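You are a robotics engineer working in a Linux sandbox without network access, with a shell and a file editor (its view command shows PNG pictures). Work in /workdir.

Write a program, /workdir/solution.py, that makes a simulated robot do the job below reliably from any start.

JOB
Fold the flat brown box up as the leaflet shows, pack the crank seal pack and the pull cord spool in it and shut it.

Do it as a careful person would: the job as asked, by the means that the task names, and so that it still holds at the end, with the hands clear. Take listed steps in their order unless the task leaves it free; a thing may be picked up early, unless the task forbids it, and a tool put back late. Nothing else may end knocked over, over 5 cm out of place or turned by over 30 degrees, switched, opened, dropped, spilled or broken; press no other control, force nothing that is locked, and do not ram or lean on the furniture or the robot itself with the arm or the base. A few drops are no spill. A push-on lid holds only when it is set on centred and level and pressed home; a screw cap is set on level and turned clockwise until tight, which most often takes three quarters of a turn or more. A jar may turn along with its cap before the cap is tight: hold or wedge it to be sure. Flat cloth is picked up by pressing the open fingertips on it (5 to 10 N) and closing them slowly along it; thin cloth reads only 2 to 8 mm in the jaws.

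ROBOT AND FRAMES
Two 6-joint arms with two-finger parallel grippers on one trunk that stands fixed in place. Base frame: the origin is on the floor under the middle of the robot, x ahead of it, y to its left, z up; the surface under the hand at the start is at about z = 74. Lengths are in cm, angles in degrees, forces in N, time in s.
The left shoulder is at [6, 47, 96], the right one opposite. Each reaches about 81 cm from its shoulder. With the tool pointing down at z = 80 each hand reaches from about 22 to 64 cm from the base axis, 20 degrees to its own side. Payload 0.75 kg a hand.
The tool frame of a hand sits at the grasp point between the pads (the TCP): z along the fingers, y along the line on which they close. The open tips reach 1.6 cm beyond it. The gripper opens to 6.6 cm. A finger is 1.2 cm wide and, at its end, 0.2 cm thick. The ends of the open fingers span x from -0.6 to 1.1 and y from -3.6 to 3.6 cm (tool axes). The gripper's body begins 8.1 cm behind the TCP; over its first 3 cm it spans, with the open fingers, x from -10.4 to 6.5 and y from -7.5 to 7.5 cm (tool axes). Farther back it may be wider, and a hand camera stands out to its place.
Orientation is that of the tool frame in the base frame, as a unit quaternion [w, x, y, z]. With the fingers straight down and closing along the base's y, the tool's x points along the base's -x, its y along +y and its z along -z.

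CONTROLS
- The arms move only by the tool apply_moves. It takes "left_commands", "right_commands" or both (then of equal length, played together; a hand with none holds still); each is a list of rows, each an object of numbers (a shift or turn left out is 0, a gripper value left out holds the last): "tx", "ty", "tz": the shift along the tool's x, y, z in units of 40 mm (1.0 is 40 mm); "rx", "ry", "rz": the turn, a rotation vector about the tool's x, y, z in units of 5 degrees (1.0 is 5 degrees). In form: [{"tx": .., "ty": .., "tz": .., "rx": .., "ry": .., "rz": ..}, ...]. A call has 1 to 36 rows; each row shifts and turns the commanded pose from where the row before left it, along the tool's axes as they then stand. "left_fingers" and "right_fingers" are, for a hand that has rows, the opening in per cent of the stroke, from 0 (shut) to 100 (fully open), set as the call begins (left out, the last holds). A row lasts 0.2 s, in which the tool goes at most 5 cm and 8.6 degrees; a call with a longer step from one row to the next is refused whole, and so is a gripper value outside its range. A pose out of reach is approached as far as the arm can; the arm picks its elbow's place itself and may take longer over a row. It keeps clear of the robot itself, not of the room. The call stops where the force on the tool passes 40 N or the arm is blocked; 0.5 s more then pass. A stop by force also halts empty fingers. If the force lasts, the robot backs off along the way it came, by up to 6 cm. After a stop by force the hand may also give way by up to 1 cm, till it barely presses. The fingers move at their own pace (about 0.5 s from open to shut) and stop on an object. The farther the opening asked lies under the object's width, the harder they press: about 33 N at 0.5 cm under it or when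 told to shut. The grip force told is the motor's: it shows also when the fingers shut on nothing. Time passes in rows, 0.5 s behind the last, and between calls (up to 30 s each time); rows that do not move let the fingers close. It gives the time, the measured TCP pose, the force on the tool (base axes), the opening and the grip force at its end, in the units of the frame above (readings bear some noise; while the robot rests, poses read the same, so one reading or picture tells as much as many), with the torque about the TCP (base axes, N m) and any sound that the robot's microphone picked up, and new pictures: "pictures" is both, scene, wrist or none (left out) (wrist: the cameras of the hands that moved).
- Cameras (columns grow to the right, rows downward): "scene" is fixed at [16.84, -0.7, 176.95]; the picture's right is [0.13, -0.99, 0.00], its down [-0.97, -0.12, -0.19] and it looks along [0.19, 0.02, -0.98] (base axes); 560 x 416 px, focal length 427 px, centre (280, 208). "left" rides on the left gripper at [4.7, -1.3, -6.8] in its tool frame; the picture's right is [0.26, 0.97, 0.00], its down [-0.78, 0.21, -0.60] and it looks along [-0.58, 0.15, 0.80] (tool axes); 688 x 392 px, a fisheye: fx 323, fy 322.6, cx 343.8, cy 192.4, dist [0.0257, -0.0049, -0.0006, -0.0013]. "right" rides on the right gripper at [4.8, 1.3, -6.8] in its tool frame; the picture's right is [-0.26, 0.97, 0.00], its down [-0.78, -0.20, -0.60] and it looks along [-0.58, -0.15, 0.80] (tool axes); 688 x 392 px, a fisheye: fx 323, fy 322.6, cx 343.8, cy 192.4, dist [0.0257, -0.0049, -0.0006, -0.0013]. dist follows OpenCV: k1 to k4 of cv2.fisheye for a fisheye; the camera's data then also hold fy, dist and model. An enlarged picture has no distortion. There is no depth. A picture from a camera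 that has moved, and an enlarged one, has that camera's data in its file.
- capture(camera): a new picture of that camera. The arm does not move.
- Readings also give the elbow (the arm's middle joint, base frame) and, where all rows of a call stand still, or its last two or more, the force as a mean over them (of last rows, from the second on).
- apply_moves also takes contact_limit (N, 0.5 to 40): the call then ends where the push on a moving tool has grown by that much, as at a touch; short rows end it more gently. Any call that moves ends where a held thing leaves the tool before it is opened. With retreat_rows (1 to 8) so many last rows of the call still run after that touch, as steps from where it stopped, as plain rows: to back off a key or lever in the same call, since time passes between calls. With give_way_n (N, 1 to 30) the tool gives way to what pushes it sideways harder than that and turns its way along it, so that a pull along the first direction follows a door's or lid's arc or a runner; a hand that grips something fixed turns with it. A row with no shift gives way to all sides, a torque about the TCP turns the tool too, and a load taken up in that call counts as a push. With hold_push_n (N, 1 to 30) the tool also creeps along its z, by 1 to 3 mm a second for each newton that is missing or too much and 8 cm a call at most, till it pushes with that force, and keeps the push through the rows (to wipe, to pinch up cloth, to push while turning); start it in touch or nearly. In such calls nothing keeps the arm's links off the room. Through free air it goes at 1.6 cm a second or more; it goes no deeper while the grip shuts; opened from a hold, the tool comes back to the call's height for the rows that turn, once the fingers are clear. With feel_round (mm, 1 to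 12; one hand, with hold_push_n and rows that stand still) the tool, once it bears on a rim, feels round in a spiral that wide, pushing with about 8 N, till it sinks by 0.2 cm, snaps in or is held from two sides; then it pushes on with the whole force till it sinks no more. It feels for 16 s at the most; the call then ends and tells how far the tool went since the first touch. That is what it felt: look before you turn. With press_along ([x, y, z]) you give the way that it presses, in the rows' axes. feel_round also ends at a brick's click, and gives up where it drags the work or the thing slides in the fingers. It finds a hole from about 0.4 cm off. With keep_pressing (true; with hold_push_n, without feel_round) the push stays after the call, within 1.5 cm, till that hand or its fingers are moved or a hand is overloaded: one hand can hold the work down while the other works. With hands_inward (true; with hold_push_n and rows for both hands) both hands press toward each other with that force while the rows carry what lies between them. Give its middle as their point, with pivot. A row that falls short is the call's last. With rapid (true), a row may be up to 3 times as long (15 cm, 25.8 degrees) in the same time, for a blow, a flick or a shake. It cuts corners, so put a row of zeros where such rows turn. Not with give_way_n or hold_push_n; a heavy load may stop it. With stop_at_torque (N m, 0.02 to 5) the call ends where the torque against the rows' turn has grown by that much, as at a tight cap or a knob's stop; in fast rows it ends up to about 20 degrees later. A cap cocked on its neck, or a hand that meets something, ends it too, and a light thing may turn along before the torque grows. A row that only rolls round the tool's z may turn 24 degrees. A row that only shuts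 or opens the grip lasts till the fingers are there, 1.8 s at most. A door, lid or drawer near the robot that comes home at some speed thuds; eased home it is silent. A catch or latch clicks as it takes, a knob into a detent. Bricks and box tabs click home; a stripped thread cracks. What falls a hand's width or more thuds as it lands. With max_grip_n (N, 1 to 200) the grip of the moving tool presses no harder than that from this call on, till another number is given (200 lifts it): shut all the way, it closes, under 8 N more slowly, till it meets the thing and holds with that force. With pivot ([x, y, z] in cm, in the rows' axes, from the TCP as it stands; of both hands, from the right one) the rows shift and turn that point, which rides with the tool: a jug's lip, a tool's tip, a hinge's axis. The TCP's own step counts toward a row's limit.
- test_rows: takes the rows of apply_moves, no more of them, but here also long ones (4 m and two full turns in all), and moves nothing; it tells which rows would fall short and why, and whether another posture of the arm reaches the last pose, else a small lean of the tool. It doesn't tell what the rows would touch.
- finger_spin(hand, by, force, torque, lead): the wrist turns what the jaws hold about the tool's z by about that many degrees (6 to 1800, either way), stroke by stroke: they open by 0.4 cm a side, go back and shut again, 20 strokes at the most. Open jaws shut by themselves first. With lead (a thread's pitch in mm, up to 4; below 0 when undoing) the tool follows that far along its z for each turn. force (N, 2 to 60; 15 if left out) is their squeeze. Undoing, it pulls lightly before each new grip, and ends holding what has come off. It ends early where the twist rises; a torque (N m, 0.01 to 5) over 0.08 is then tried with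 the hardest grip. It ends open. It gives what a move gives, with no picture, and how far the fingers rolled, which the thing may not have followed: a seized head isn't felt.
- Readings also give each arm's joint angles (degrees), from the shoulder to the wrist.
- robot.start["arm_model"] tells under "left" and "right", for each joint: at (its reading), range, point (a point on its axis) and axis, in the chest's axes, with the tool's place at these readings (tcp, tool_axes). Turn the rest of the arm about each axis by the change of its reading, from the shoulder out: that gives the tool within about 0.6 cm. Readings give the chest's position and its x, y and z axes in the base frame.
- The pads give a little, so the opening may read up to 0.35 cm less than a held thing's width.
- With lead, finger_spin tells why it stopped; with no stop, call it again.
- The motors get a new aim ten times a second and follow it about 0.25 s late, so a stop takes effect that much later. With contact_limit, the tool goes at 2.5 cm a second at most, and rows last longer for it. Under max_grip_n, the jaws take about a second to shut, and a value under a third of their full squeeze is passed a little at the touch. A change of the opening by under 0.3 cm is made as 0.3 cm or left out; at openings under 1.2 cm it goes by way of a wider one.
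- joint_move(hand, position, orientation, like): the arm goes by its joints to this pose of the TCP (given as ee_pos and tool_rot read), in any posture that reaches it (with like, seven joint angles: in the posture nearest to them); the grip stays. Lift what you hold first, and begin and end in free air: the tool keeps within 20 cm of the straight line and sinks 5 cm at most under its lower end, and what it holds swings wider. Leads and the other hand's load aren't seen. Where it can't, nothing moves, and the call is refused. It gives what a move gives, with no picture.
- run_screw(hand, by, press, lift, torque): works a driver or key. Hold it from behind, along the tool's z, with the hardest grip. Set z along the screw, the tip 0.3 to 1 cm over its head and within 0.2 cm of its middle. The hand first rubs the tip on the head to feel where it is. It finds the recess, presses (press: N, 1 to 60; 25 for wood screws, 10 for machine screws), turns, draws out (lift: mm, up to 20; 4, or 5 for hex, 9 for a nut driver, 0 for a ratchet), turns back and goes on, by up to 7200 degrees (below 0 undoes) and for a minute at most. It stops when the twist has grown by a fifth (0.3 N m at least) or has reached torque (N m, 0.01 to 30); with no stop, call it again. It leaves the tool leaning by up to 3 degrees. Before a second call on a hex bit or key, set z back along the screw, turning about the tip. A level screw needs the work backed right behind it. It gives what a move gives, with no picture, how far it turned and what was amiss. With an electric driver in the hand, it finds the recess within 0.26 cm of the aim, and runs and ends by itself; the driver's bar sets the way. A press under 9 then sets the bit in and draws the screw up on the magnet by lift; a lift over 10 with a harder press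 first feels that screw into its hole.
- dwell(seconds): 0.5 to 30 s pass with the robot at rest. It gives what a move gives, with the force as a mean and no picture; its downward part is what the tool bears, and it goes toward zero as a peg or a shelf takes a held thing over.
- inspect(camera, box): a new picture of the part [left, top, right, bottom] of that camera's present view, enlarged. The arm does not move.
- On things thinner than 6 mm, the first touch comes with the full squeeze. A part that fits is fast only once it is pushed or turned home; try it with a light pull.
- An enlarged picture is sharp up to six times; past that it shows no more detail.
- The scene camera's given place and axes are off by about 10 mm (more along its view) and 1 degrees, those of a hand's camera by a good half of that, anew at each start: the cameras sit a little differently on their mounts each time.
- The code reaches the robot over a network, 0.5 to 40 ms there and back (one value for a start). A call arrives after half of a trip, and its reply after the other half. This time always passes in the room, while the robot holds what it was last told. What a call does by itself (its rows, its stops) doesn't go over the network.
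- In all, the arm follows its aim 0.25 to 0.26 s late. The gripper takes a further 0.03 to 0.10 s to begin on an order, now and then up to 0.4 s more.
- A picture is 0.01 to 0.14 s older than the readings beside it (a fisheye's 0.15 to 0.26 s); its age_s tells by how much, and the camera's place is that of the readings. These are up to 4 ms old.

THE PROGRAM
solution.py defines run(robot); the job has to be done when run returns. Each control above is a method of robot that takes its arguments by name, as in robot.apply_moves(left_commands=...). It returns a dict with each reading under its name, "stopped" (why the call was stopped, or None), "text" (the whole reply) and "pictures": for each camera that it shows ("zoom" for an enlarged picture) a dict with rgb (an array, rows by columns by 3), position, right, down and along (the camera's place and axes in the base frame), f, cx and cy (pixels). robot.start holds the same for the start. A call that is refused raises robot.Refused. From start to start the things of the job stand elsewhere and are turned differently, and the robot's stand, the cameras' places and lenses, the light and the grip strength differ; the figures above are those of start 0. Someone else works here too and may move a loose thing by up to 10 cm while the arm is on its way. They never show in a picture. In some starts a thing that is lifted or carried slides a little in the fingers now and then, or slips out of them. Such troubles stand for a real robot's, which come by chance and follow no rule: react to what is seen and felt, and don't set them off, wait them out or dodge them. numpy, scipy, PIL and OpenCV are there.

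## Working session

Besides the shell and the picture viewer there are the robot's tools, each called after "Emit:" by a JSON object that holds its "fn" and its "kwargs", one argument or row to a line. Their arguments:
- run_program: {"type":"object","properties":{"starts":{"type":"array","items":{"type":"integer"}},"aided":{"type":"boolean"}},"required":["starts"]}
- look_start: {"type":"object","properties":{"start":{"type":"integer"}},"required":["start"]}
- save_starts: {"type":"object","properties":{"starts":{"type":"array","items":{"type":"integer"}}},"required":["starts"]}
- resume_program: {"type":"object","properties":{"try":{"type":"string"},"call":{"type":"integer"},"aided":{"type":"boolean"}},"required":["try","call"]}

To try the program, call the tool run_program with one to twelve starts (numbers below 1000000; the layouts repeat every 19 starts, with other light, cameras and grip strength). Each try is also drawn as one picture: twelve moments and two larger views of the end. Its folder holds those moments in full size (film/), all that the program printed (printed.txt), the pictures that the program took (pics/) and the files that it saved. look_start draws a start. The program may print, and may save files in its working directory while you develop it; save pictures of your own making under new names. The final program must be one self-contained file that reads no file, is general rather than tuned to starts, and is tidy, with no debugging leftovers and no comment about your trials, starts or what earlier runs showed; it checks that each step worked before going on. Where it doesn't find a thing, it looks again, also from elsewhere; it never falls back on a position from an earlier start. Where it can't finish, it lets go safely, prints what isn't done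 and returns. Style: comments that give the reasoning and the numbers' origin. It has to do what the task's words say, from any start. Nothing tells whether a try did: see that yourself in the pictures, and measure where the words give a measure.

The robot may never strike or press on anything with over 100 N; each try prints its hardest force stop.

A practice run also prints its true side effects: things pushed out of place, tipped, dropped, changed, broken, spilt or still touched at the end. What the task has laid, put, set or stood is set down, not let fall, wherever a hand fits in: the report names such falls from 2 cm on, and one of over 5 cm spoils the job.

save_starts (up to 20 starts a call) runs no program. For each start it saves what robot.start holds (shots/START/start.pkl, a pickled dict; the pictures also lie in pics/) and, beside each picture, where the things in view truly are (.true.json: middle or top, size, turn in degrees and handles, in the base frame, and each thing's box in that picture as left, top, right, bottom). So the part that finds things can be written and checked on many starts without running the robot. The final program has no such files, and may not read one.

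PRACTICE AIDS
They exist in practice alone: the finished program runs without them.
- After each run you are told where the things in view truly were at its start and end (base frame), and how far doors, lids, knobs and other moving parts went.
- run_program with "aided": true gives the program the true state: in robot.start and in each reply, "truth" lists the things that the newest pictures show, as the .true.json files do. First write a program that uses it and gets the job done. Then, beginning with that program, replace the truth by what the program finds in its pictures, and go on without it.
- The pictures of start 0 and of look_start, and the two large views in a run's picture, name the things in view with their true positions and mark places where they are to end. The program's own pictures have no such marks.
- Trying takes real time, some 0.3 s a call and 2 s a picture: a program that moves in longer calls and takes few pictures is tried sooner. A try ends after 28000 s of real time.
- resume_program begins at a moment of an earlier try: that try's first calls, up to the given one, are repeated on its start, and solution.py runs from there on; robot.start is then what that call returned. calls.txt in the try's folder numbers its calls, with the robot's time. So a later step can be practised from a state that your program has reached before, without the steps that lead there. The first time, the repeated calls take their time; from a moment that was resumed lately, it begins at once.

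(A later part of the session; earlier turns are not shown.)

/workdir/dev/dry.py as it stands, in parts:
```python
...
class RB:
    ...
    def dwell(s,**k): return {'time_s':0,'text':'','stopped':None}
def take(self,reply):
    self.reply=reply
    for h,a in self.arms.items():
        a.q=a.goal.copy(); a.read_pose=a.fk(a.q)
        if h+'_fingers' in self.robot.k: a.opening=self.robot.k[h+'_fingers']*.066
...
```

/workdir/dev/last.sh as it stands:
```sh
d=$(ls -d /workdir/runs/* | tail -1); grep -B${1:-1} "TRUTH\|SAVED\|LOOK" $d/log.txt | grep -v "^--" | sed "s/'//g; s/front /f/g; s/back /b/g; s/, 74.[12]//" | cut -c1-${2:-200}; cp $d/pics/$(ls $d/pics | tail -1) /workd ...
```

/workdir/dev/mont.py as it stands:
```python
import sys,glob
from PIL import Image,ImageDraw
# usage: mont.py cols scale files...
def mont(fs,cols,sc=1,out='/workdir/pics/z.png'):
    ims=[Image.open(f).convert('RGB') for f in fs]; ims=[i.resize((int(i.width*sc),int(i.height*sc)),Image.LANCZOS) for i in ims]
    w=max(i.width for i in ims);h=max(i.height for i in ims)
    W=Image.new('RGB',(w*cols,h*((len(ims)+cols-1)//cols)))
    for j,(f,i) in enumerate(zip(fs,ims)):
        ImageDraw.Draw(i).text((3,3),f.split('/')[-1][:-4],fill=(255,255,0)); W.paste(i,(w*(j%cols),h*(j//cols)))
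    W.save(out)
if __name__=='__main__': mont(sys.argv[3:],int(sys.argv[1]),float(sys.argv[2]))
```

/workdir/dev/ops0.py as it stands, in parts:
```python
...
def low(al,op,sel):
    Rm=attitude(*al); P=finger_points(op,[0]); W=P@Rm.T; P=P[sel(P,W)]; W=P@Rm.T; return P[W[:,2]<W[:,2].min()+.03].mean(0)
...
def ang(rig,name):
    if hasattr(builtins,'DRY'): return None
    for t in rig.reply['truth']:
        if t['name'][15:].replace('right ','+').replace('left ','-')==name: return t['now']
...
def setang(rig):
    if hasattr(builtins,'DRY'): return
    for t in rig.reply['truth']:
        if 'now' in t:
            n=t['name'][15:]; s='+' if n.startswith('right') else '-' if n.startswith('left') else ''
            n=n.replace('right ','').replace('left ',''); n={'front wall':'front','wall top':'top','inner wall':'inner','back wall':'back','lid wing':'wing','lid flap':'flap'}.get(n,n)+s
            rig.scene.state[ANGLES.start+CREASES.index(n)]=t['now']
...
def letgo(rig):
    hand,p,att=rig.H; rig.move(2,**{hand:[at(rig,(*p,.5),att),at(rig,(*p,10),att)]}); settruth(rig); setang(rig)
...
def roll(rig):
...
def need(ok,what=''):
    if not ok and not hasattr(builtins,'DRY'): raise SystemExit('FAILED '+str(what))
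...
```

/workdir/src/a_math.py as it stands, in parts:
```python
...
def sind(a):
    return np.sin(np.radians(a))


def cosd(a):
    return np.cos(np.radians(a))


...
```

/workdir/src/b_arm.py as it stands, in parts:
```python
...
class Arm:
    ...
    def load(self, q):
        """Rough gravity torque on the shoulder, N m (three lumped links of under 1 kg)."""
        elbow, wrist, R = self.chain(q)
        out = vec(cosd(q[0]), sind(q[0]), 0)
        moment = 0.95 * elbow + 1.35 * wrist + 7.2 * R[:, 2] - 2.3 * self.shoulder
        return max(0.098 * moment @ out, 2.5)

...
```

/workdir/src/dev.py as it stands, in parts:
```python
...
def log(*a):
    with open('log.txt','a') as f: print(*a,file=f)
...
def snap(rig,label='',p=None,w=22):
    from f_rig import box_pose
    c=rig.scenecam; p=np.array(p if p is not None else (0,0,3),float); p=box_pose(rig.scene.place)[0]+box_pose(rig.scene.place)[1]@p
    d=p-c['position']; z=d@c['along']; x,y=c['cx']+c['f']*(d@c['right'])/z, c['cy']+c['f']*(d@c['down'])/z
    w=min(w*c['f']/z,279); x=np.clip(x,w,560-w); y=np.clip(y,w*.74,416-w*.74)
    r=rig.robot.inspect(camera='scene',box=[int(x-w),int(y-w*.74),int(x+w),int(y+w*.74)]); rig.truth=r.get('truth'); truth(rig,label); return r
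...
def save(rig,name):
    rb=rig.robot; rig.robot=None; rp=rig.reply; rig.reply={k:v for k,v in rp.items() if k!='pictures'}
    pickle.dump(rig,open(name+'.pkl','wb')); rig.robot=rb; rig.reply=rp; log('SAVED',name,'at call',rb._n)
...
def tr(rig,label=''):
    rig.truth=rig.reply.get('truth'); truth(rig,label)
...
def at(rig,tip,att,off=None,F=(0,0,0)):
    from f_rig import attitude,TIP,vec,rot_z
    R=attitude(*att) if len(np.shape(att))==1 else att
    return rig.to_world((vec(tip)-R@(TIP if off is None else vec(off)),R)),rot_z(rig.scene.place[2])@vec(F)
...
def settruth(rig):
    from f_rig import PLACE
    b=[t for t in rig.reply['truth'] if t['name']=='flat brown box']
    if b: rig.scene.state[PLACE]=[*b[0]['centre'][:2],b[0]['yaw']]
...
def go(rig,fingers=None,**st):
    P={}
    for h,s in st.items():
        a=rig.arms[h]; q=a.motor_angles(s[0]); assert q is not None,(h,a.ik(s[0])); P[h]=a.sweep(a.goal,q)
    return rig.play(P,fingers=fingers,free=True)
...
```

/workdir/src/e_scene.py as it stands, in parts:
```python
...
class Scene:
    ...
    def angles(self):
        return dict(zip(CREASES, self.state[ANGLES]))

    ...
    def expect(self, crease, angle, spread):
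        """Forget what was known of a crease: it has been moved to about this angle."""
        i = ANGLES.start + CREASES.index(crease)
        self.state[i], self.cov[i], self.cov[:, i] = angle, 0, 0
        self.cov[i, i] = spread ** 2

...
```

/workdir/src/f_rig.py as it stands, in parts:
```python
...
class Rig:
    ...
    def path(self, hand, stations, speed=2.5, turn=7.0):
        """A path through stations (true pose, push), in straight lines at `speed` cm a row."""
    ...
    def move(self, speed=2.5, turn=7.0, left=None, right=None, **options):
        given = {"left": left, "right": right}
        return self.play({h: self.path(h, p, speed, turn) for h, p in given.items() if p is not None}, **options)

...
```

Emit:
{"fn": "resume_program", "kwargs": {
  "try": "028_start1",
  "call": 146,
  "aided": true
}}

```text
start 1: the program crashed; ended at 395 s after 17 calls; force stops 0; side effects: pb is still touched; picture: runs/030_start1/film.png
truly, at the start (base frame, cm): flat brown box middle [32.0, 11.5, 74.1], turned 2.0 degrees; crank seal pack middle [30.2, -30.9, 74.9], turned -1.0 degrees; flat brown box inside top [32.0, 11.6, 74.3], turned 2.0 degrees; pull cord spool middle [34.4, -18.1, 75.0], turned -73.0 degrees; flat brown box front wall middle [32.4, 0.9, 74.1], turned to -0.0 degrees (shut 90.0, open 0.0); flat brown box wall top middle [32.4, -2.3, 74.1], turned to -0.0 degrees (shut 90.0, open 0.0); flat brown box left front ear middle [20.8, 0.9, 74.1], turned to -0.0 degrees (shut 90.0, open 0.0); flat brown box left side middle [20.5, 11.1, 74.1], turned to -0.0 degrees (shut 90.0, open 0.0); flat brown box inner wall middle [32.5, -5.5, 74.1], turned to -0.0 degrees (shut 90.0, open 0.0); flat brown box right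 front ear middle [43.9, 1.5, 74.1], turned to -0.0 degrees (shut 90.0, open 0.0); flat brown box right side middle [43.6, 11.8, 74.1], turned to -0.0 degrees (shut 90.0, open 0.0); flat brown box back wall middle [31.7, 22.0, 74.1], turned to -0.0 degrees (shut 90.0, open 0.0); flat brown box left back ear middle [20.2, 21.4, 74.1], turned to 0.0 degrees (shut 90.0, open 0.0); flat brown box right back ear middle [43.3, 22.1, 74.1], turned to 0.0 degrees (shut 90.0, open 0.0); flat brown box lid middle [31.4, 32.1, 74.1], turned to 0.0 degrees (shut 90.0, open 0.0); flat brown box left lid wing middle [21.0, 32.1, 74.1], turned to 0.0 degrees (shut 90.0, open 0.0)
truly, at the end (base frame, cm): flat brown box middle [33.3, 3.3, 74.1], turned 1.0 degrees; crank seal pack middle [30.2, -30.9, 74.9], turned -1.0 degrees; flat brown box inside top [33.3, 3.4, 74.3], turned 1.0 degrees; pull cord spool middle [45.4, -29.8, 75.0], turned -68.0 degrees; flat brown box inner wall middle [33.4, -13.7, 74.2], turned to -0.2 degrees (shut 90.0, open 0.0); flat brown box back wall middle [33.2, 13.8, 74.1], turned to 0.2 degrees (shut 90.0, open 0.0); flat brown box wall top middle [33.4, -10.5, 74.2], turned to -0.4 degrees (shut 90.0, open 0.0); flat brown box right back ear middle [39.6, 10.7, 77.6], turned to 89.2 degrees (shut 90.0, open 0.0); flat brown box left back ear middle [26.9, 10.6, 77.6], turned to 89.1 degrees (shut 90.0, open 0.0); flat brown box front wall middle [33.4, -7.3, 74.2], turned to 0.3 degrees (shut 90.0, open 0.0); flat brown box right side middle [42.6, 3.4, 77.0], turned to 77.5 degrees (shut 90.0, open 0.0); flat brown box left side middle [24.0, 3.2, 77.0], turned to 78.3 degrees (shut 90.0, open 0.0); flat brown box right front ear middle [39.8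, -4.1, 77.6], turned to 88.7 degrees (shut 90.0, open 0.0); flat brown box left front ear middle [27.0, -4.1, 77.6], turned to 89.3 degrees (shut 90.0, open 0.0); flat brown box lid middle [33.1, 23.9, 74.2], turned to -0.2 degrees (shut 90.0, open 0.0); flat brown box right lid wing middle [43.5, 24.3, 74.2], turned to 0.3 degrees (shut 90.0, open 0.0)
truly, parts that move: flat brown box front wall turns from 90 (shut) to 0 (open) degrees: -0 at the start, -0 to 0.3 on the way, 0.3 at the end; flat brown box wall top turns from 90 (shut) to 0 (open) degrees: -0 at the start, -0.4 to -0 on the way, -0.4 at the end; flat brown box left front ear turns from 90 (shut) to 0 (open) degrees: -0 at the start, -0 to 89.3 on the way, 89.3 at the end; flat brown box left side turns from 90 (shut) to 0 (open) degrees: -0 at the start, -0 to 78.3 on the way, 78.3 at the end; flat brown box inner wall turns from 90 (shut) to 0 (open) degrees: -0 at the start, -0.2 to 0.1 on the way, -0.2 at the end; flat brown box right front ear turns from 90 (shut) to 0 (open) degrees: -0 at the start, -0 to 88.7 on the way, 88.7 at the end; flat brown box right side turns from 90 (shut) to 0 (open) degrees: -0 at the start, -0 to 77.5 on the way, 77.5 at the end; flat brown box back wall turns from 90 (shut) to 0 (open) degrees: -0 at the start, -0 to 0.2 on the way, 0.2 at the end
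FAILED 0.3
```

```bash
cd /workdir && sh dev/last.sh 1 250 | sed 's/[+-][fb]ear: 8[89].[0-9],\? \?//g'
```

```text
#13 t381.8 L[-0.   4.5  0.3] e[-0.17 -0.11  0.05] F[ 6 -6 23] o0.0
SAVED hold at call 13
#17 t393.1 R[ -0.   -15.72   5.45] e[-0.16  0.82  0.37] F[-1  0 -4] o6.5
TRUTH lift ([33.3, 3.3], 1.0, 0) {+side: 77.5, -side: 78.3, }
#18 t394.9 R[ -0.   -17.83   1.51] e[ 0.12 -0.09  0.1 ] F[1 1 2] o6.5
TRUTH off ([33.3, 3.3], 1.0, 0) {+side: 77.5, -side: 78.3, }
```

```bash
cd /workdir && tail -9 runs/030_start1/log.txt | cut -c1-250; sed -n 12,18p runs/030_start1/calls.txt | cut -c1-200; tail -3 runs/030_start1/calls.txt | cut -c1-200; ls runs/030_start1 runs/030_start1/film; grep -n "" runs/026_start1/log.txt | sed -n 1,22p | cut -c1-200
```

```text
#13 t381.8 L[-0.   4.5  0.3] e[-0.17 -0.11  0.05] F[ 6 -6 23] o0.0
SAVED hold at call 13
#14 t384.9 R[ -0.   -17.43   9.91] e[ 0.07 -0.03 -0.09] F[ 5  5 -2] o6.5
#15 t386.2 R[ -0.   -17.43   2.41] e[-0.08  0.09  0.05] F[0 0 4] o6.5
#16 t388.0 R[ -0.   -16.63   0.91] e[-0.15 -0.17 -0.09] F[-6 -7  6] o6.6
#17 t393.1 R[ -0.   -15.72   5.45] e[-0.16  0.82  0.37] F[-1  0 -4] o6.5
TRUTH lift ([33.3, 3.3, 74.1], 1.0, 0) {'+back ear': 89.2, '-back ear': 89.1, '+side': 77.5, '-side': 78.3, '-front ear': 89.3, '+front ear': 88.7}
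#18 t394.9 R[ -0.   -17.83   1.51] e[ 0.12 -0.09  0.1 ] F[1 1 2] o6.5
TRUTH off ([33.3, 3.3, 74.1], 1.0, 0) {'+back ear': 89.2, '-back ear': 89.1, '+side': 77.5, '-side': 78.3, '+front ear': 88.7, '-front ear': 89.3}
12 16.0 s capture
13 20.2 s apply_moves
14 20.2 s capture
15 20.3 s capture
16 26.9 s apply_moves
17 29.0 s apply_moves
18 30.3 s apply_moves
161 388.0 s apply_moves
162 393.1 s apply_moves
163 394.9 s apply_moves
runs/030_start1:
calls.txt
dyn.jsonl
film
film.png
hold.pkl
log.txt
pics
printed.txt
solution.py

runs/030_start1/film:
00_360s.png
01_360s.png
02_360s.png
03_379s.png
04_379s.png
05_379s.png
06_379s.png
07_379s.png
08_379s.png
09_395s.png
10_395s.png
11_395s.png
1:#2 t26.9 L[11.99  1.16  9.84] e[-0.1  -0.08 -0.18] F[-8  5 -1] o6.6
2:#3 t29.0 R[-3.5 -2.   9. ] e[ 0.18 -0.12 -0.27] F[-4 -7  2] o0.0
3:#4 t30.3 L[11.99  1.16  2.34] e[-0.04 -0.03  0.08] F[ 3 -1  2] o6.6 R[-3.5 -2.   1.5] e[ 0.12 -0.33 -0.31] F[-4 -7  2] o0.0
4:#5 t33.1 R[-3.5 -2.   0.3] e[ 0.37 -0.09  0.04] F[ 7 15 23] o0.0
5:#6 t34.8 L[11.36  1.16  0.74] e[0.27 0.22 0.17] F[ 9 -2 -1] o6.6
6:#7 t39.6 L[10.86  1.16  2.71] e[-0.31  0.33  0.08] F[18 -2 -2] o6.6
7:TRUTH ('up', 20) ([31.8, 11.4, 74.1], 2.0, 0) {'+side': 19.3}
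8:#8 t41.3 L[11.99  1.16  2.34] e[-0.17 -0.01  0.03] F[-8  4  2] o6.6
9:TRUTH off ([31.8, 11.4, 74.1], 2.0, 0) {'+side': 5.4}
10:#9 t43.0 L[11.33  1.16  0.74] e[ 0.09 -0.14  0.12] F[ 8 -5 -4] o6.6
11:#10 t48.6 L[9.52 1.16 4.27] e[-0.05  0.07  0.15] F[13 -3  0] o6.6
12:TRUTH ('up', 45) ([31.6, 11.4, 74.1], 3.0, 0) {'+side': 44.2}
13:#11 t50.6 L[11.99  1.16  2.34] e[-0.15 -0.05 -0.06] F[-8  4  1] o6.6
14:TRUTH off ([31.6, 11.4, 74.1], 3.0, 0) {'+side': 20.2}
15:#12 t52.1 L[11.    1.16  1.03] e[ 0.15 -0.15  0.05] F[ 8 -5 -3] o6.6
16:#13 t58.4 L[7.41 1.16 4.46] e[-0.59 -0.09 -0.3 ] F[ 9 -6 -2] o6.6
17:TRUTH ('up', 70) ([31.6, 11.4, 74.1], 3.0, 0) {'+side': 71.5}
18:#14 t60.4 L[11.99  1.16  2.34] e[-0.11 -0.07  0.01] F[-7  4  1] o6.6
19:TRUTH off ([31.6, 11.4, 74.1], 3.0, 0) {'+side': 36.1}
20:#15 t61.5 L[10.45  1.16  2.74] e[ 0.16 -0.01  0.18] F[ 8 -5 -3] o6.6
21:#16 t69.3 L[2.32 1.16 4.1 ] e[-0.02  0.01  0.16] F[ 9 -5  0] o6.6
22:#17 t71.0 L[2.32 1.16 4.1 ] e[-0.07 -0.    0.16] F[ 8 -5  0] o6.6
```

```bash
cd /workdir && cat >> dev/ops0.py <<'EOF'
def front_up(rig,N=15):
    r=12.12
    def tool(lean):
        al=(0,lean,0); o=low(al,6.6,lambda P,W:(W[:,1]<W[:,1].mean())&(np.abs(P[:,1])<3.4))
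        return lambda v,z,F=(0,0,0): at(rig,(0,v,z),al,o,F=F)
    def arc(a,N=0,T=0,r=r,dz=0,lean=14): return tool(lean)(-7.65-r*cosd(a),r*sind(a)-dz,vec(0,cosd(a),-sind(a))*N+vec(0,sind(a),cosd(a))*T)
    P=tool(14)
    go(rig,right=P(-20.6,9),fingers={'right':6.6}); rig.move(2,right=[P(-20.6,1.5)],free=True)
    need(rig.move(.4,right=[P(-20.5,0,(0,0,-3)),P(-19.9,0,(0,0,-3))]))
    need(rig.move(.4,right=[arc(0,N,-2)],wait=1)); tr(rig,'press')
    need(rig.move(.25,right=[arc(0,N,0),arc(2,N,1),arc(4,N,2)],wait=1)); tr(rig,'lift0')
    need(rig.move(.4,right=[arc(7,N,2.5),arc(14,N*.9,2.5),arc(22,N*.8,2.5)],wait=6)); tr(rig,'lift')
    rig.move(.8,right=[arc(12,0,0,12.8),P(-21,.6)]); tr(rig,'off'); setang(rig); settruth(rig); a0=rig.scene.angles['front']; need(a0>5,a0); a0=max(a0,8)
    h=r*sind(a0); P=tool(40)
    rig.move(.9,right=[P(-21,max(h-1.4,.5)),P(-19.2,max(h-1.4,.5))]+[arc(a,0,2.5,r=10.6,lean=40) for a in np.arange(a0+8,80,8)]+[P(-7.6,9.5,(0,3,0))],wait=18); tr(rig,'up')
    rig.move(1.5,right=[arc(a,0,0,r=10.6,lean=40) for a in (78,60,45)]+[P(-19,6)]); tr(rig,'off'); setang(rig); settruth(rig); need(rig.scene.angles['front']>35)
EOF
cat > solution.py <<'EOF'
import sys
sys.path.insert(0,'/workdir/dev')
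from ops0 import *
def run(robot):
    rig=load(robot,'030_start1/hold')
    front_up(rig); save(rig,'up')
    if hasattr(builtins,'DRY'): rig.scene.expect('front',52,1)
    roll(rig); letgo(rig)
    snap(rig); save(rig,'e')
EOF
cat > dev/last.sh <<'EOF'
d=$(ls -d /workdir/runs/* | tail -1); grep -B${1:-1} "TRUTH\|SAVED\|LOOK\|stopped" $d/log.txt | grep -v "^--" | sed "s/'//g; s/front /f/g; s/back /b/g; s/, 74.[12]//; s/[+-][fb]ear: 8[89].[0-9],\? \?//g" | cut -c1-${2:-220}; f=$(ls $d/pics | grep png | tail -1); [ -n "$f" ] && cp $d/pics/$f /workdir/pics/z.png
EOF
python3 dev/dry.py
```

```text
dry ok
```

Emit:
{"fn": "resume_program", "kwargs": {
  "try": "030_start1",
  "call": 158,
  "aided": true
}}

```text
start 1: the program crashed; ended at 398 s after 7 calls; force stops 0; side effects: pb is still touched; picture: runs/031_start1/film.png
truly, at the start (base frame, cm): flat brown box middle [32.0, 11.5, 74.1], turned 2.0 degrees; crank seal pack middle [30.2, -30.9, 74.9], turned -1.0 degrees; flat brown box inside top [32.0, 11.6, 74.3], turned 2.0 degrees; pull cord spool middle [34.4, -18.1, 75.0], turned -73.0 degrees; flat brown box front wall middle [32.4, 0.9, 74.1], turned to -0.0 degrees (shut 90.0, open 0.0); flat brown box wall top middle [32.4, -2.3, 74.1], turned to -0.0 degrees (shut 90.0, open 0.0); flat brown box left front ear middle [20.8, 0.9, 74.1], turned to -0.0 degrees (shut 90.0, open 0.0); flat brown box left side middle [20.5, 11.1, 74.1], turned to -0.0 degrees (shut 90.0, open 0.0); flat brown box inner wall middle [32.5, -5.5, 74.1], turned to -0.0 degrees (shut 90.0, open 0.0); flat brown box right front ear middle [43.9, 1.5, 74.1], turned to -0.0 degrees (shut 90.0, open 0.0); flat brown box right side middle [43.6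, 11.8, 74.1], turned to -0.0 degrees (shut 90.0, open 0.0); flat brown box back wall middle [31.7, 22.0, 74.1], turned to -0.0 degrees (shut 90.0, open 0.0); flat brown box left back ear middle [20.2, 21.4, 74.1], turned to 0.0 degrees (shut 90.0, open 0.0); flat brown box right back ear middle [43.3, 22.1, 74.1], turned to 0.0 degrees (shut 90.0, open 0.0); flat brown box lid middle [31.4, 32.1, 74.1], turned to 0.0 degrees (shut 90.0, open 0.0); flat brown box left lid wing middle [21.0, 32.1, 74.1], turned to 0.0 degrees (shut 90.0, open 0.0)
truly, at the end (base frame, cm): flat brown box middle [33.4, 3.3, 74.1], turned 1.0 degrees; crank seal pack middle [30.2, -30.9, 74.9], turned -1.0 degrees; flat brown box inside top [33.4, 3.5, 74.3], turned 1.0 degrees; pull cord spool middle [45.4, -29.8, 75.0], turned -68.0 degrees; flat brown box inner wall middle [33.6, -13.7, 74.2], turned to -0.3 degrees (shut 90.0, open 0.0); flat brown box back wall middle [33.2, 13.9, 74.1], turned to 0.2 degrees (shut 90.0, open 0.0); flat brown box wall top middle [33.6, -10.5, 74.2], turned to -0.4 degrees (shut 90.0, open 0.0); flat brown box right back ear middle [39.6, 10.8, 77.6], turned to 89.2 degrees (shut 90.0, open 0.0); flat brown box left back ear middle [26.9, 10.6, 77.6], turned to 89.1 degrees (shut 90.0, open 0.0); flat brown box front wall middle [33.5, -7.2, 74.2], turned to 0.6 degrees (shut 90.0, open 0.0); flat brown box right side middle [42.6, 3.5, 77.0], turned to 77.5 degrees (shut 90.0, open 0.0); flat brown box left side middle [24.1, 3.2, 77.0], turned to 78.3 degrees (shut 90.0, open 0.0); flat brown box left front ear middle [27.1, -4.1, 77.6], turned to 89.3 degrees (shut 90.0, open 0.0); flat brown box right front ear middle [39.9, -3.9, 77.6], turned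 to 88.7 degrees (shut 90.0, open 0.0); flat brown box lid middle [33.0, 24.0, 74.2], turned to -0.2 degrees (shut 90.0, open 0.0); flat brown box right lid wing middle [43.4, 24.5, 74.2], turned to 0.3 degrees (shut 90.0, open 0.0)
truly, parts that move: flat brown box front wall turns from 90 (shut) to 0 (open) degrees: -0 at the start, -0 to 1.2 on the way, 0.6 at the end; flat brown box wall top turns from 90 (shut) to 0 (open) degrees: -0 at the start, -0.4 to 2.6 on the way, -0.4 at the end; flat brown box left front ear turns from 90 (shut) to 0 (open) degrees: -0 at the start, -0 to 89.3 on the way, 89.3 at the end; flat brown box left side turns from 90 (shut) to 0 (open) degrees: -0 at the start, -0 to 78.3 on the way, 78.3 at the end; flat brown box inner wall turns from 90 (shut) to 0 (open) degrees: -0 at the start, -0.3 to 2.5 on the way, -0.3 at the end; flat brown box right front ear turns from 90 (shut) to 0 (open) degrees: -0 at the start, -0 to 88.7 on the way, 88.7 at the end; flat brown box right side turns from 90 (shut) to 0 (open) degrees: -0 at the start, -0 to 77.5 on the way, 77.5 at the end; flat brown box back wall turns from 90 (shut) to 0 (open) degrees: -0 at the start, -0 to 0.2 on the way, 0.2 at the end
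FAILED 0.6
```

```bash
cd /workdir && sh dev/last.sh
```

```text
#5 t389.9 R[ -0.   -16.57   0.8 ] e[-0.08  0.36  0.23] F[ -5 -21  -1] o6.6
TRUTH press ([33.3, 3.3], 1.0, 0) {fwall: 1.0, +side: 77.5, -side: 78.3, }
#6 t391.7 R[ -0.   -16.54   1.64] e[-0.08  0.38 -0.07] F[ -2 -15  -4] o6.6
TRUTH lift0 ([33.4, 3.3], 1.0, 0) {inner wall: 2.5, wall top: 2.6, fwall: 1.2, +side: 77.5, -side: 78.3, }
#7 t395.6 R[ -0.   -15.69   5.34] e[-0.36  1.37  0.44] F[ 0  0 -4] o6.5
TRUTH lift ([33.4, 3.3], 1.0, 0) {fwall: 0.6, +side: 77.5, -side: 78.3, }
#8 t397.8 R[ -0.  -17.8   1.4] e[ 0.11 -0.    0.05] F[1 1 2] o6.5
TRUTH off ([33.4, 3.3], 1.0, 0) {fwall: 0.6, +side: 77.5, -side: 78.3, }ls: cannot access '/workdir/runs/031_start1/pics': No such file or directory
```

```bash
cd /workdir && cat > solution.py <<'EOF'
import sys
sys.path.insert(0,'/workdir/dev')
from ops0 import *
def run(robot):
    rig=load(robot,'030_start1/hold')
    al=(0,14,0); o=low(al,6.6,lambda P,W:(W[:,1]<W[:,1].mean())&(np.abs(P[:,1])<3.4))
    P=lambda v,z,F=(0,0,0): at(rig,(0,v,z),al,o,F=F)
    go(rig,right=P(-20.6,9),fingers={'right':6.6})
    for N,r in ((7,12.1),(11,8),(15,6)):
        arc=lambda a,N,T: P(-19.77+r-r*cosd(a),r*sind(a),vec(0,cosd(a),-sind(a))*N+vec(0,sind(a),cosd(a))*T)
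        rig.move(2,right=[P(-20.8,1.5)],free=True); settruth(rig)
        need(rig.move(.4,right=[P(-20.5,0,(0,0,-3)),P(-19.9,0,(0,0,-3))]))
        need(rig.move(.4,right=[arc(0,N,-2)])); tr(rig,('press',N))
        for z in (.6,1.2,1.8,2.4,3.2,4):
            rig.move(.4,right=[arc(np.degrees(np.arcsin(z/r)),N,min(z,2))]); tr(rig,z)
            if z>1 and ang(rig,'front wall') is not None and ang(rig,'front wall')+ang(rig,'wall top')<1.5: break
        rig.move(.8,right=[P(-21,3)]); tr(rig,'off')
        if (ang(rig,'front wall') or 0)>5: break
    save(rig,'e')
EOF
python3 dev/dry.py
```

```text
dry ok
```

Emit:
{"fn": "resume_program", "kwargs": {
  "try": "030_start1",
  "call": 158,
  "aided": true
}}

```text
start 1: the program ran to its end; ended at 416 s after 28 calls; force stops 0; side effects: pb is still touched; picture: runs/032_start1/film.png
truly, at the start (base frame, cm): flat brown box middle [32.0, 11.5, 74.1], turned 2.0 degrees; crank seal pack middle [30.2, -30.9, 74.9], turned -1.0 degrees; flat brown box inside top [32.0, 11.6, 74.3], turned 2.0 degrees; pull cord spool middle [34.4, -18.1, 75.0], turned -73.0 degrees; flat brown box front wall middle [32.4, 0.9, 74.1], turned to -0.0 degrees (shut 90.0, open 0.0); flat brown box wall top middle [32.4, -2.3, 74.1], turned to -0.0 degrees (shut 90.0, open 0.0); flat brown box left front ear middle [20.8, 0.9, 74.1], turned to -0.0 degrees (shut 90.0, open 0.0); flat brown box left side middle [20.5, 11.1, 74.1], turned to -0.0 degrees (shut 90.0, open 0.0); flat brown box inner wall middle [32.5, -5.5, 74.1], turned to -0.0 degrees (shut 90.0, open 0.0); flat brown box right front ear middle [43.9, 1.5, 74.1], turned to -0.0 degrees (shut 90.0, open 0.0); flat brown box right side middle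 [43.6, 11.8, 74.1], turned to -0.0 degrees (shut 90.0, open 0.0); flat brown box back wall middle [31.7, 22.0, 74.1], turned to -0.0 degrees (shut 90.0, open 0.0); flat brown box left back ear middle [20.2, 21.4, 74.1], turned to 0.0 degrees (shut 90.0, open 0.0); flat brown box right back ear middle [43.3, 22.1, 74.1], turned to 0.0 degrees (shut 90.0, open 0.0); flat brown box lid middle [31.4, 32.1, 74.1], turned to 0.0 degrees (shut 90.0, open 0.0); flat brown box left lid wing middle [21.0, 32.1, 74.1], turned to 0.0 degrees (shut 90.0, open 0.0)
truly, at the end (base frame, cm): flat brown box middle [33.4, 3.5, 74.1], turned 1.0 degrees; crank seal pack middle [30.2, -30.9, 74.9], turned -1.0 degrees; flat brown box inside top [33.4, 3.6, 74.3], turned 1.0 degrees; pull cord spool middle [45.4, -29.8, 75.0], turned -68.0 degrees; flat brown box inner wall middle [33.7, -13.5, 74.8], turned to 6.4 degrees (shut 90.0, open 0.0); flat brown box back wall middle [33.2, 14.0, 74.1], turned to 0.2 degrees (shut 90.0, open 0.0); flat brown box right back ear middle [39.6, 11.0, 77.6], turned to 89.2 degrees (shut 90.0, open 0.0); flat brown box wall top middle [33.6, -10.4, 74.2], turned to 5.9 degrees (shut 90.0, open 0.0); flat brown box left back ear middle [26.9, 10.7, 77.6], turned to 89.1 degrees (shut 90.0, open 0.0); flat brown box front wall middle [33.6, -7.1, 74.1], turned to -0.0 degrees (shut 90.0, open 0.0); flat brown box right side middle [42.6, 3.6, 77.0], turned to 77.5 degrees (shut 90.0, open 0.0); flat brown box left side middle [24.1, 3.3, 77.0], turned to 78.3 degrees (shut 90.0, open 0.0); flat brown box left front ear middle [27.2, -4.0, 77.6], turned to 89.2 degrees (shut 90.0, open 0.0); flat brown box right front ear middle [39.9, -3.8, 77.6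], turned to 88.6 degrees (shut 90.0, open 0.0); flat brown box lid middle [33.0, 24.1, 74.2], turned to -0.2 degrees (shut 90.0, open 0.0); flat brown box right lid wing middle [43.4, 24.6, 74.2], turned to 0.3 degrees (shut 90.0, open 0.0)
truly, parts that move: flat brown box front wall turns from 90 (shut) to 0 (open) degrees: -0 at the start, -0 to 7.3 on the way, -0 at the end; flat brown box wall top turns from 90 (shut) to 0 (open) degrees: -0 at the start, -0.1 to 21.3 on the way, 5.9 at the end; flat brown box left front ear turns from 90 (shut) to 0 (open) degrees: -0 at the start, -0 to 89.3 on the way, 89.2 at the end; flat brown box left side turns from 90 (shut) to 0 (open) degrees: -0 at the start, -0 to 78.3 on the way, 78.3 at the end; flat brown box inner wall turns from 90 (shut) to 0 (open) degrees: -0 at the start, -0.1 to 22 on the way, 6.4 at the end; flat brown box right front ear turns from 90 (shut) to 0 (open) degrees: -0 at the start, -0 to 88.7 on the way, 88.6 at the end; flat brown box right side turns from 90 (shut) to 0 (open) degrees: -0 at the start, -0 to 77.5 on the way, 77.5 at the end; flat brown box back wall turns from 90 (shut) to 0 (open) degrees: -0 at the start, -0 to 0.2 on the way, 0.2 at the end
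```

```bash
cd /workdir && sh dev/last.sh | sed 's/[+-]side: 7[78].[0-9],\? \?//g' | paste - - | cut -c1-190
```

```text
#5 t389.1 R[ -0.   -16.57   0.8 ] e[-0.19  0.28  0.08] F[-2 -6 -3] o6.6	TRUTH (press, 7) ([33.3, 3.2], 0.0, 0) {}
#6 t390.1 R[ -0.   -16.55   1.4 ] e[-0.11  0.28 -0.13] F[ 0 -6 -4] o6.6	TRUTH 0.6 ([33.3, 3.2], 0.0, 0) {inner wall: 0.6, wall top: 0.7, fwall: 1.2, }
#7 t391.0 R[ -0.   -16.51   2.  ] e[-0.13  0.26 -0.21] F[-1 -7 -4] o6.6	TRUTH 1.2 ([33.3, 3.3], 0.0, 0) {inner wall: 1.9, wall top: 2.2, fwall: 2.4, }
#8 t391.9 R[ -0.   -16.43   2.6 ] e[-0.14  0.86  0.31] F[ 0 -1 -5] o6.5	TRUTH 1.8 ([33.3, 3.3], 0.0, 0) {inner wall: 1.1, wall top: 1.0, }
#9 t393.1 R[ -0.  -17.8   3.8] e[-0.01 -0.01 -0.09] F[ 3  4 -3] o6.5	TRUTH off ([33.3, 3.3], 0.0, 0) {inner wall: 1.1, wall top: 1.0, }
#12 t396.9 R[ -0.   -16.57   0.8 ] e[-0.13  0.28  0.1 ] F[ -4 -16  -1] o6.6	TRUTH (press, 11) ([33.3, 3.3], 1.0, 0) {inner wall: 1.1, wall top: 1.0, fwall: 0.6, }
#13 t397.8 R[ -0.   -16.55   1.4 ] e[-0.12  0.28 -0.21] F[ -1 -11  -5] o6.6	TRUTH 0.6 ([33.3, 3.3], 1.0, 0) {inner wall: 1.1, wall top: 1.1, fwall: 2.2, }
#14 t398.8 R[ -0.   -16.48   2.  ] e[-0.09  0.27 -0.18] F[ -1 -11  -4] o6.6	TRUTH 1.2 ([33.3, 3.3], 1.0, 0) {inner wall: 3.6, wall top: 4.0, fwall: 2.4, }
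#15 t399.7 R[ -0.   -16.36   2.6 ] e[-0.1   0.3  -0.09] F[ -2 -11  -4] o6.6	TRUTH 1.8 ([33.3, 3.3], 1.0, 0) {inner wall: 5.8, wall top: 6.2, fwall: 3.6, }
#16 t400.6 R[ -0.  -16.2   3.2] e[-0.08  0.31 -0.06] F[-1 -9 -3] o6.6	TRUTH 2.4 ([33.3, 3.3], 1.0, 0) {inner wall: 8.1, wall top: 8.6, fwall: 4.2, }
#17 t401.8 R[ -0.  -15.9   4. ] e[-0.09  0.28 -0.14] F[-2 -9 -2] o6.6	TRUTH 3.2 ([33.3, 3.3], 1.0, 0) {inner wall: 10.7, wall top: 11.2, fwall: 5.4, }
#18 t402.9 R[ -0.  -15.5   4.8] e[-0.12  0.17 -0.22] F[ 0 -9 -2] o6.6	TRUTH 4 ([33.3, 3.4], 1.0, 0) {inner wall: 12.8, wall top: 13.4, fwall: 7.3, }
#19 t404.2 R[ -0.  -17.8   3.8] e[ 0.11  0.14 -0.01] F[ 6  4 -4] o6.5	TRUTH off ([33.3, 3.4], 1.0, 0) {}
#22 t408.5 R[ -0.   -16.57   0.8 ] e[-0.09  0.26  0.07] F[ -5 -18  -3] o6.6	TRUTH (press, 15) ([33.4, 3.4], 1.0, 0) {fwall: 1.0, }
#23 t409.4 R[ -0.   -16.54   1.4 ] e[-0.1   0.27 -0.35] F[ -1 -15  -6] o6.6	TRUTH 0.6 ([33.4, 3.4], 1.0, 0) {fwall: 1.9, }
#24 t410.3 R[ -0.   -16.45   2.  ] e[-0.08  0.2  -0.35] F[  0 -14  -4] o6.6	TRUTH 1.2 ([33.4, 3.4], 1.0, 0) {inner wall: 1.5, wall top: 1.8, fwall: 3.2, }
#25 t411.3 R[ -0.   -16.29   2.6 ] e[-0.03  0.24 -0.25] F[ -1 -15  -3] o6.6	TRUTH 1.8 ([33.4, 3.4], 1.0, 0) {inner wall: 8.0, wall top: 8.0, }
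#26 t412.2 R[ -0.   -16.07   3.2 ] e[-0.08  0.22 -0.18] F[  0 -14  -2] o6.6	TRUTH 2.4 ([33.4, 3.5], 1.0, 0) {inner wall: 11.6, wall top: 11.6, }
#27 t413.4 R[ -0.   -15.64   4.  ] e[-0.08  0.1  -0.29] F[  2 -13  -2] o6.6	TRUTH 3.2 ([33.4, 3.5], 1.0, 0) {inner wall: 14.9, wall top: 16.0, }
#28 t414.5 R[ -0.   -15.04   4.8 ] e[-0.12  0.28 -0.33] F[  0 -10  -2] o6.6	TRUTH 4 ([33.4, 3.5], 1.0, 0) {inner wall: 22.0, wall top: 21.3, }
#29 t416.2 R[ -0.  -17.8   3.8] e[-0.02  0.   -0.08] F[ 5  5 -4] o6.5	TRUTH off ([33.4, 3.5], 1.0, 0) {inner wall: 6.4, wall top: 5.9, }
SAVED e at call 29	ls: cannot access '/workdir/runs/032_start1/pics': No such file or directory
```

```bash
cd /workdir && cat >> dev/ops0.py <<'EOF'
def front_push(rig):
    al=(0,40,0); o=low(al,6.6,lambda P,W:(W[:,1]<W[:,1].mean())&(np.abs(P[:,1])<3.4))
    P=lambda v,z,F=(0,0,0): at(rig,(0,v,z),al,o,F=F)
    arc=lambda a,r,T=2.5: P(-7.65-r*cosd(a),r*sind(a),vec(0,sind(a),cosd(a))*T)
    rig.move(1.5,right=[P(-21,2.5)],free=True)
    need(rig.move(.5,right=[P(-20.8,.55),P(-18.8,.55)])); tr(rig,'under')
    need(rig.move(.8,right=[arc(8,10.6),arc(16,10),arc(30,9.5)])); tr(rig,30)
    need(rig.move(.9,right=[arc(a,9.5) for a in (45,60,75,90,97)],wait=15)); tr(rig,'up')
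    rig.move(1.5,right=[arc(a,9.5,0) for a in (78,60,45)]+[P(-19,6)]); tr(rig,'off'); setang(rig); settruth(rig); need(rig.scene.angles['front']>35)
EOF
cat > solution.py <<'EOF'
import sys
sys.path.insert(0,'/workdir/dev')
from ops0 import *
def run(robot):
    rig=load(robot,'032_start1/e')
    front_push(rig); save(rig,'up')
    if hasattr(builtins,'DRY'): rig.scene.expect('front',52,1)
    roll(rig); letgo(rig)
    snap(rig); save(rig,'e')
EOF
python3 dev/dry.py
```

```text
dry ok
```

Emit:
{"fn": "resume_program", "kwargs": {
  "try": "032_start1",
  "call": 186,
  "aided": true
}}

```text
start 1: the program ran to its end; ended at 458 s after 19 calls; force stops 0; side effects: none; picture: runs/033_start1/film.png
truly, at the start (base frame, cm): flat brown box middle [32.0, 11.5, 74.1], turned 2.0 degrees; crank seal pack middle [30.2, -30.9, 74.9], turned -1.0 degrees; flat brown box inside top [32.0, 11.6, 74.3], turned 2.0 degrees; pull cord spool middle [34.4, -18.1, 75.0], turned -73.0 degrees; flat brown box front wall middle [32.4, 0.9, 74.1], turned to -0.0 degrees (shut 90.0, open 0.0); flat brown box wall top middle [32.4, -2.3, 74.1], turned to -0.0 degrees (shut 90.0, open 0.0); flat brown box left front ear middle [20.8, 0.9, 74.1], turned to -0.0 degrees (shut 90.0, open 0.0); flat brown box left side middle [20.5, 11.1, 74.1], turned to -0.0 degrees (shut 90.0, open 0.0); flat brown box inner wall middle [32.5, -5.5, 74.1], turned to -0.0 degrees (shut 90.0, open 0.0); flat brown box right front ear middle [43.9, 1.5, 74.1], turned to -0.0 degrees (shut 90.0, open 0.0); flat brown box right side middle [43.6, 11.8, 74.1], turned to -0.0 degrees (shut 90.0, open 0.0); flat brown box back wall middle [31.7, 22.0, 74.1], turned to -0.0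 degrees (shut 90.0, open 0.0); flat brown box left back ear middle [20.2, 21.4, 74.1], turned to 0.0 degrees (shut 90.0, open 0.0); flat brown box right back ear middle [43.3, 22.1, 74.1], turned to 0.0 degrees (shut 90.0, open 0.0); flat brown box lid middle [31.4, 32.1, 74.1], turned to 0.0 degrees (shut 90.0, open 0.0); flat brown box left lid wing middle [21.0, 32.1, 74.1], turned to 0.0 degrees (shut 90.0, open 0.0)
truly, at the end (base frame, cm): flat brown box middle [33.4, 3.6, 74.1], turned 1.0 degrees; crank seal pack middle [30.2, -30.9, 74.9], turned -1.0 degrees; flat brown box inside top [33.4, 3.7, 74.3], turned 1.0 degrees; pull cord spool middle [45.4, -29.8, 75.0], turned -68.0 degrees; flat brown box inner wall middle [33.6, -5.8, 81.2], turned to 69.3 degrees (shut 90.0, open 0.0); flat brown box wall top middle [33.6, -7.8, 79.0], turned to 17.0 degrees (shut 90.0, open 0.0); flat brown box front wall middle [33.6, -5.9, 76.4], turned to 51.4 degrees (shut 90.0, open 0.0); flat brown box right back ear middle [39.6, 11.1, 77.6], turned to 89.1 degrees (shut 90.0, open 0.0); flat brown box right front ear middle [39.9, -3.7, 77.6], turned to 87.7 degrees (shut 90.0, open 0.0); flat brown box left back ear middle [26.8, 10.8, 77.6], turned to 89.0 degrees (shut 90.0, open 0.0); flat brown box left front ear middle [27.2, -4.0, 77.6], turned to 87.6 degrees (shut 90.0, open 0.0); flat brown box back wall middle [33.1, 14.1, 74.1], turned to 0.0 degrees (shut 90.0, open 0.0); flat brown box right side middle [42.6, 3.8, 77.0], turned to 77.6 degrees (shut 90.0, open 0.0); flat brown box left side middle [24.1, 3.3, 77.0], turned to 78.4 degrees (shut 90.0, open 0.0); flat brown box lid middle [32.9, 24.2, 74.1], turned to -0.0 degrees (shut 90.0, open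 0.0); flat brown box right lid wing middle [43.3, 24.8, 74.2], turned to 0.3 degrees (shut 90.0, open 0.0)
truly, parts that move: flat brown box front wall turns from 90 (shut) to 0 (open) degrees: -0 at the start, -0 to 92.5 on the way, 51.4 at the end; flat brown box wall top turns from 90 (shut) to 0 (open) degrees: -0 at the start, -0.1 to 34.5 on the way, 17 at the end; flat brown box left front ear turns from 90 (shut) to 0 (open) degrees: -0 at the start, -0 to 101.5 on the way, 87.6 at the end; flat brown box left side turns from 90 (shut) to 0 (open) degrees: -0 at the start, -0 to 86.6 on the way, 78.4 at the end; flat brown box inner wall turns from 90 (shut) to 0 (open) degrees: -0 at the start, -0.1 to 123.9 on the way, 69.3 at the end; flat brown box right front ear turns from 90 (shut) to 0 (open) degrees: -0 at the start, -0 to 101.9 on the way, 87.7 at the end; flat brown box right side turns from 90 (shut) to 0 (open) degrees: -0 at the start, -0 to 86.6 on the way, 77.6 at the end; flat brown box back wall turns from 90 (shut) to 0 (open) degrees: -0 at the start, -0 to 0.3 on the way, 0 at the end
```

```bash
cd /workdir && sh dev/last.sh 1 300
```

```text
#3 t419.7 R[ -0.   -16.27   2.67] e[ 0.02 -0.11 -0.17] F[-3 -4  2] o6.5
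TRUTH under ([33.4, 3.5], 1.0, 0) {inner wall: 6.4, wall top: 5.9, +side: 77.5, -side: 78.3, }
#4 t421.9 R[ -0.   -13.35   6.87] e[ 0.22 -0.05 -0.06] F[ 0 -3 -5] o6.6
TRUTH 30 ([33.4, 3.5], 1.0, 0) {inner wall: 15.3, wall top: 16.2, fwall: 17.3, +side: 77.5, -side: 78.3}
#5 t428.2 R[-0.   -3.96 11.55] e[-0.16  0.11 -0.07] F[-4 -5  1] o6.6
TRUTH up ([33.4, 3.5], 1.0, 0) {inner wall: 11.6, wall top: 12.2, fwall: 89.0, +side: 77.5, -side: 78.3, }
#6 t431.0 R[ -0.   -16.47   8.12] e[-0.14  0.11 -0.08] F[ 5  4 -5] o6.5
TRUTH off ([33.4, 3.5], 1.0, 0) {inner wall: 7.3, wall top: 6.9, fwall: 46.7, +side: 77.5, -side: 78.3, }
SAVED up at call 6
#8 t440.3 R[-0.   -5.53  4.47] e[-0.18 -0.13  0.38] F[ -9 -15  18] o6.5
TRUTH 90 ([33.4, 3.5], 1.0, 0) {wall top: 22.9, inner wall: 66.1, fwall: 92.5, +fear: 101.9, -fear: 101.5, +side: 78.7, -side: 78.7}
TRUTH  ([33.4, 3.5], 1.0, 0) {wall top: 22.9, inner wall: 66.1, fwall: 92.5, +fear: 101.9, -fear: 101.5, +side: 78.7, -side: 78.7}
#10 t441.9 R[-0.   -5.49  3.69] e[0.03 0.4  1.53] F[-12 -17  22] o5.5
TRUTH 110 ([33.4, 3.5], 1.0, 0) {wall top: 22.3, inner wall: 70.0, fwall: 92.4, +fear: 101.7, -fear: 101.4, +side: 79.4, -side: 79.4}
#11 t443.4 R[-0.   -5.8   3.12] e[0.02 0.7  2.35] F[-12 -15  25] o4.8
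TRUTH 128 ([33.4, 3.5], 1.0, 0) {inner wall: 80.8, wall top: 16.4, fwall: 91.8, +fear: 99.6, -fear: 99.4, +side: 80.1, -side: 80.0}
#12 t444.9 R[-0.   -6.47  3.07] e[0.06 0.98 2.34] F[-8 -9 23] o4.1
TRUTH 146 ([33.4, 3.5], 1.0, 0) {inner wall: 101.3, wall top: 3.5, fwall: 91.1, +fear: 95.2, -fear: 95.0, +side: 81.0, -side: 80.9}
#13 t447.0 R[-0.   -6.99  3.14] e[0.18 0.58 1.63] F[-7 -7 18] o2.5
TRUTH 162 ([33.4, 3.5], 1.0, 0) {wall top: 22.0, inner wall: 110.5, fwall: 90.4, +fear: 91.0, -fear: 91.0, +side: 83.7, -side: 83.7}
#14 t448.8 R[-0.   -7.46  3.04] e[0.13 0.73 1.64] F[-6 -5 18] o2.1
TRUTH 180 ([33.4, 3.5], 1.0, 0) {wall top: 26.4, inner wall: 115.3, fwall: 89.5, +side: 84.7, -side: 84.7}
TRUTH held ([33.4, 3.5], 1.0, 0) {wall top: 34.4, inner wall: 123.8, fwall: 90.4, +fear: 90.1, -fear: 90.1, +side: 86.5, -side: 86.5}
TRUTH  ([33.4, 3.5], 1.0, 0) {wall top: 34.5, inner wall: 123.9, fwall: 90.4, +fear: 90.0, -fear: 90.0, +side: 86.5, -side: 86.5}
#17 t453.8 R[-0.   -7.32  2.97] e[0.08 0.56 0.29] F[4 7 0] o3.1
TRUTH open ([33.4, 3.5], 1.0, 0) {inner wall: 118.4, wall top: 31.3, fwall: 89.5, +side: 86.6, -side: 86.6}
#18 t455.3 R[-0.   -7.32  9.97] e[-0.16  0.02 -0.31] F[ 0  0 -4] o3.0
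TRUTH off ([33.4, 3.5], 1.0, 0) {inner wall: 69.5, wall top: 17.0, fwall: 52.0, -fear: 87.6, +fear: 87.7, +side: 77.6, -side: 78.4}
#19 t458.2 L[-0.   4.5 10. ] e[-0.1   0.02 -0.06] F[-1  1 -3] o0.0
TRUTH  ([33.4, 3.6], 1.0, 0) {inner wall: 69.3, wall top: 17.0, fwall: 51.4, +fear: 87.7, -fear: 87.6, +side: 77.6, -side: 78.4}
SAVED e at call 20
```

```bash
cd /workdir && ls runs/033_start1/pics; python3 dev/mont.py 3 0.8 runs/033_start1/pics/*zoom*.png
```

```text
239_zoom.json
239_zoom.png
247_zoom.json
247_zoom.png
251_zoom.json
251_zoom.png
```

View /workdir/pics/z.png

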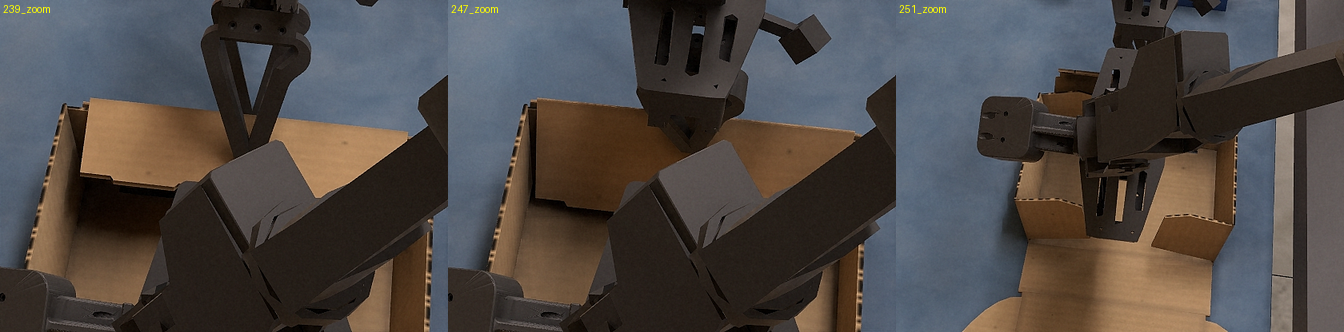

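```bash
cd /workdir && cat > solution.py <<'EOF'
import sys
sys.path.insert(0,'/workdir/dev')
from ops0 import *
def roll(rig):
    def I(psi,r): 
        t=min(psi,90); return vec(-7.65+.68*sind(t),5.97+.68*cosd(t))+r*vec(sind(psi),cosd(psi))+.15*vec(-cosd(psi),sind(psi))+vec(0,.7)
    def P(p,tilt,op,F=(0,0,0)): return at(rig,(0,*p),(0,tilt,0),(.41,op/2,1.6),F=F)
    T=lambda psi,f: f*vec(0,cosd(psi),-sind(psi))
    a0=rig.scene.angles['front']; W=lambda a,r=10.3: vec(-7.65-r*cosd(a)-.5,r*sind(a))
    rig.move(1.5,right=[P(W(a0-8,14)+(-1,0),35,6.6),P(W(a0-8),35,6.6)])
    rig.move(.7,right=[P(W(a),35,6.6) for a in np.linspace(a0,88,5)]+[P(I(p,4.6),35-p/18,6.6,T(p,4)) for p in (15,30,45,60,75,90)],wait=4); tr(rig,90)
    for psi,r,tilt in ((110,4.6,20),(128,4.6,8),(146,4.6,0),(162,4.4,-4),(180,4.2,-2)):
        i=I(psi,r); op=(i[0]+8.1)/cosd(tilt)
        rig.move(.5,right=[P(i,tilt,op,T(psi,3))],fingers={'right':op if psi<180 else 0},wait=3); tr(rig,psi)
    for k in range(6):
        rig.take(rig.robot.dwell(seconds=3)); tr(rig,('held',rig.arms['right'].opening,rig.reply.get('sound'),[l for l in rig.reply['text'].split('\n') if 'click' in l]))
    snap(rig,p=(0,-5,4),w=12)
    rig.move(.5,right=[P(i+(1,0),0,3)],fingers={'right':3},wait=2); tr(rig,'open')
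    rig.move(1.5,right=[P(i+(1,7),0,3)]); tr(rig,'off')
def run(robot):
    rig=load(robot,'033_start1/up')
    if hasattr(builtins,'DRY'): rig.scene.expect('front',52,1)
    roll(rig); letgo(rig)
    snap(rig); save(rig,'e')
EOF
python3 dev/dry.py
```

```text
dry ok
```

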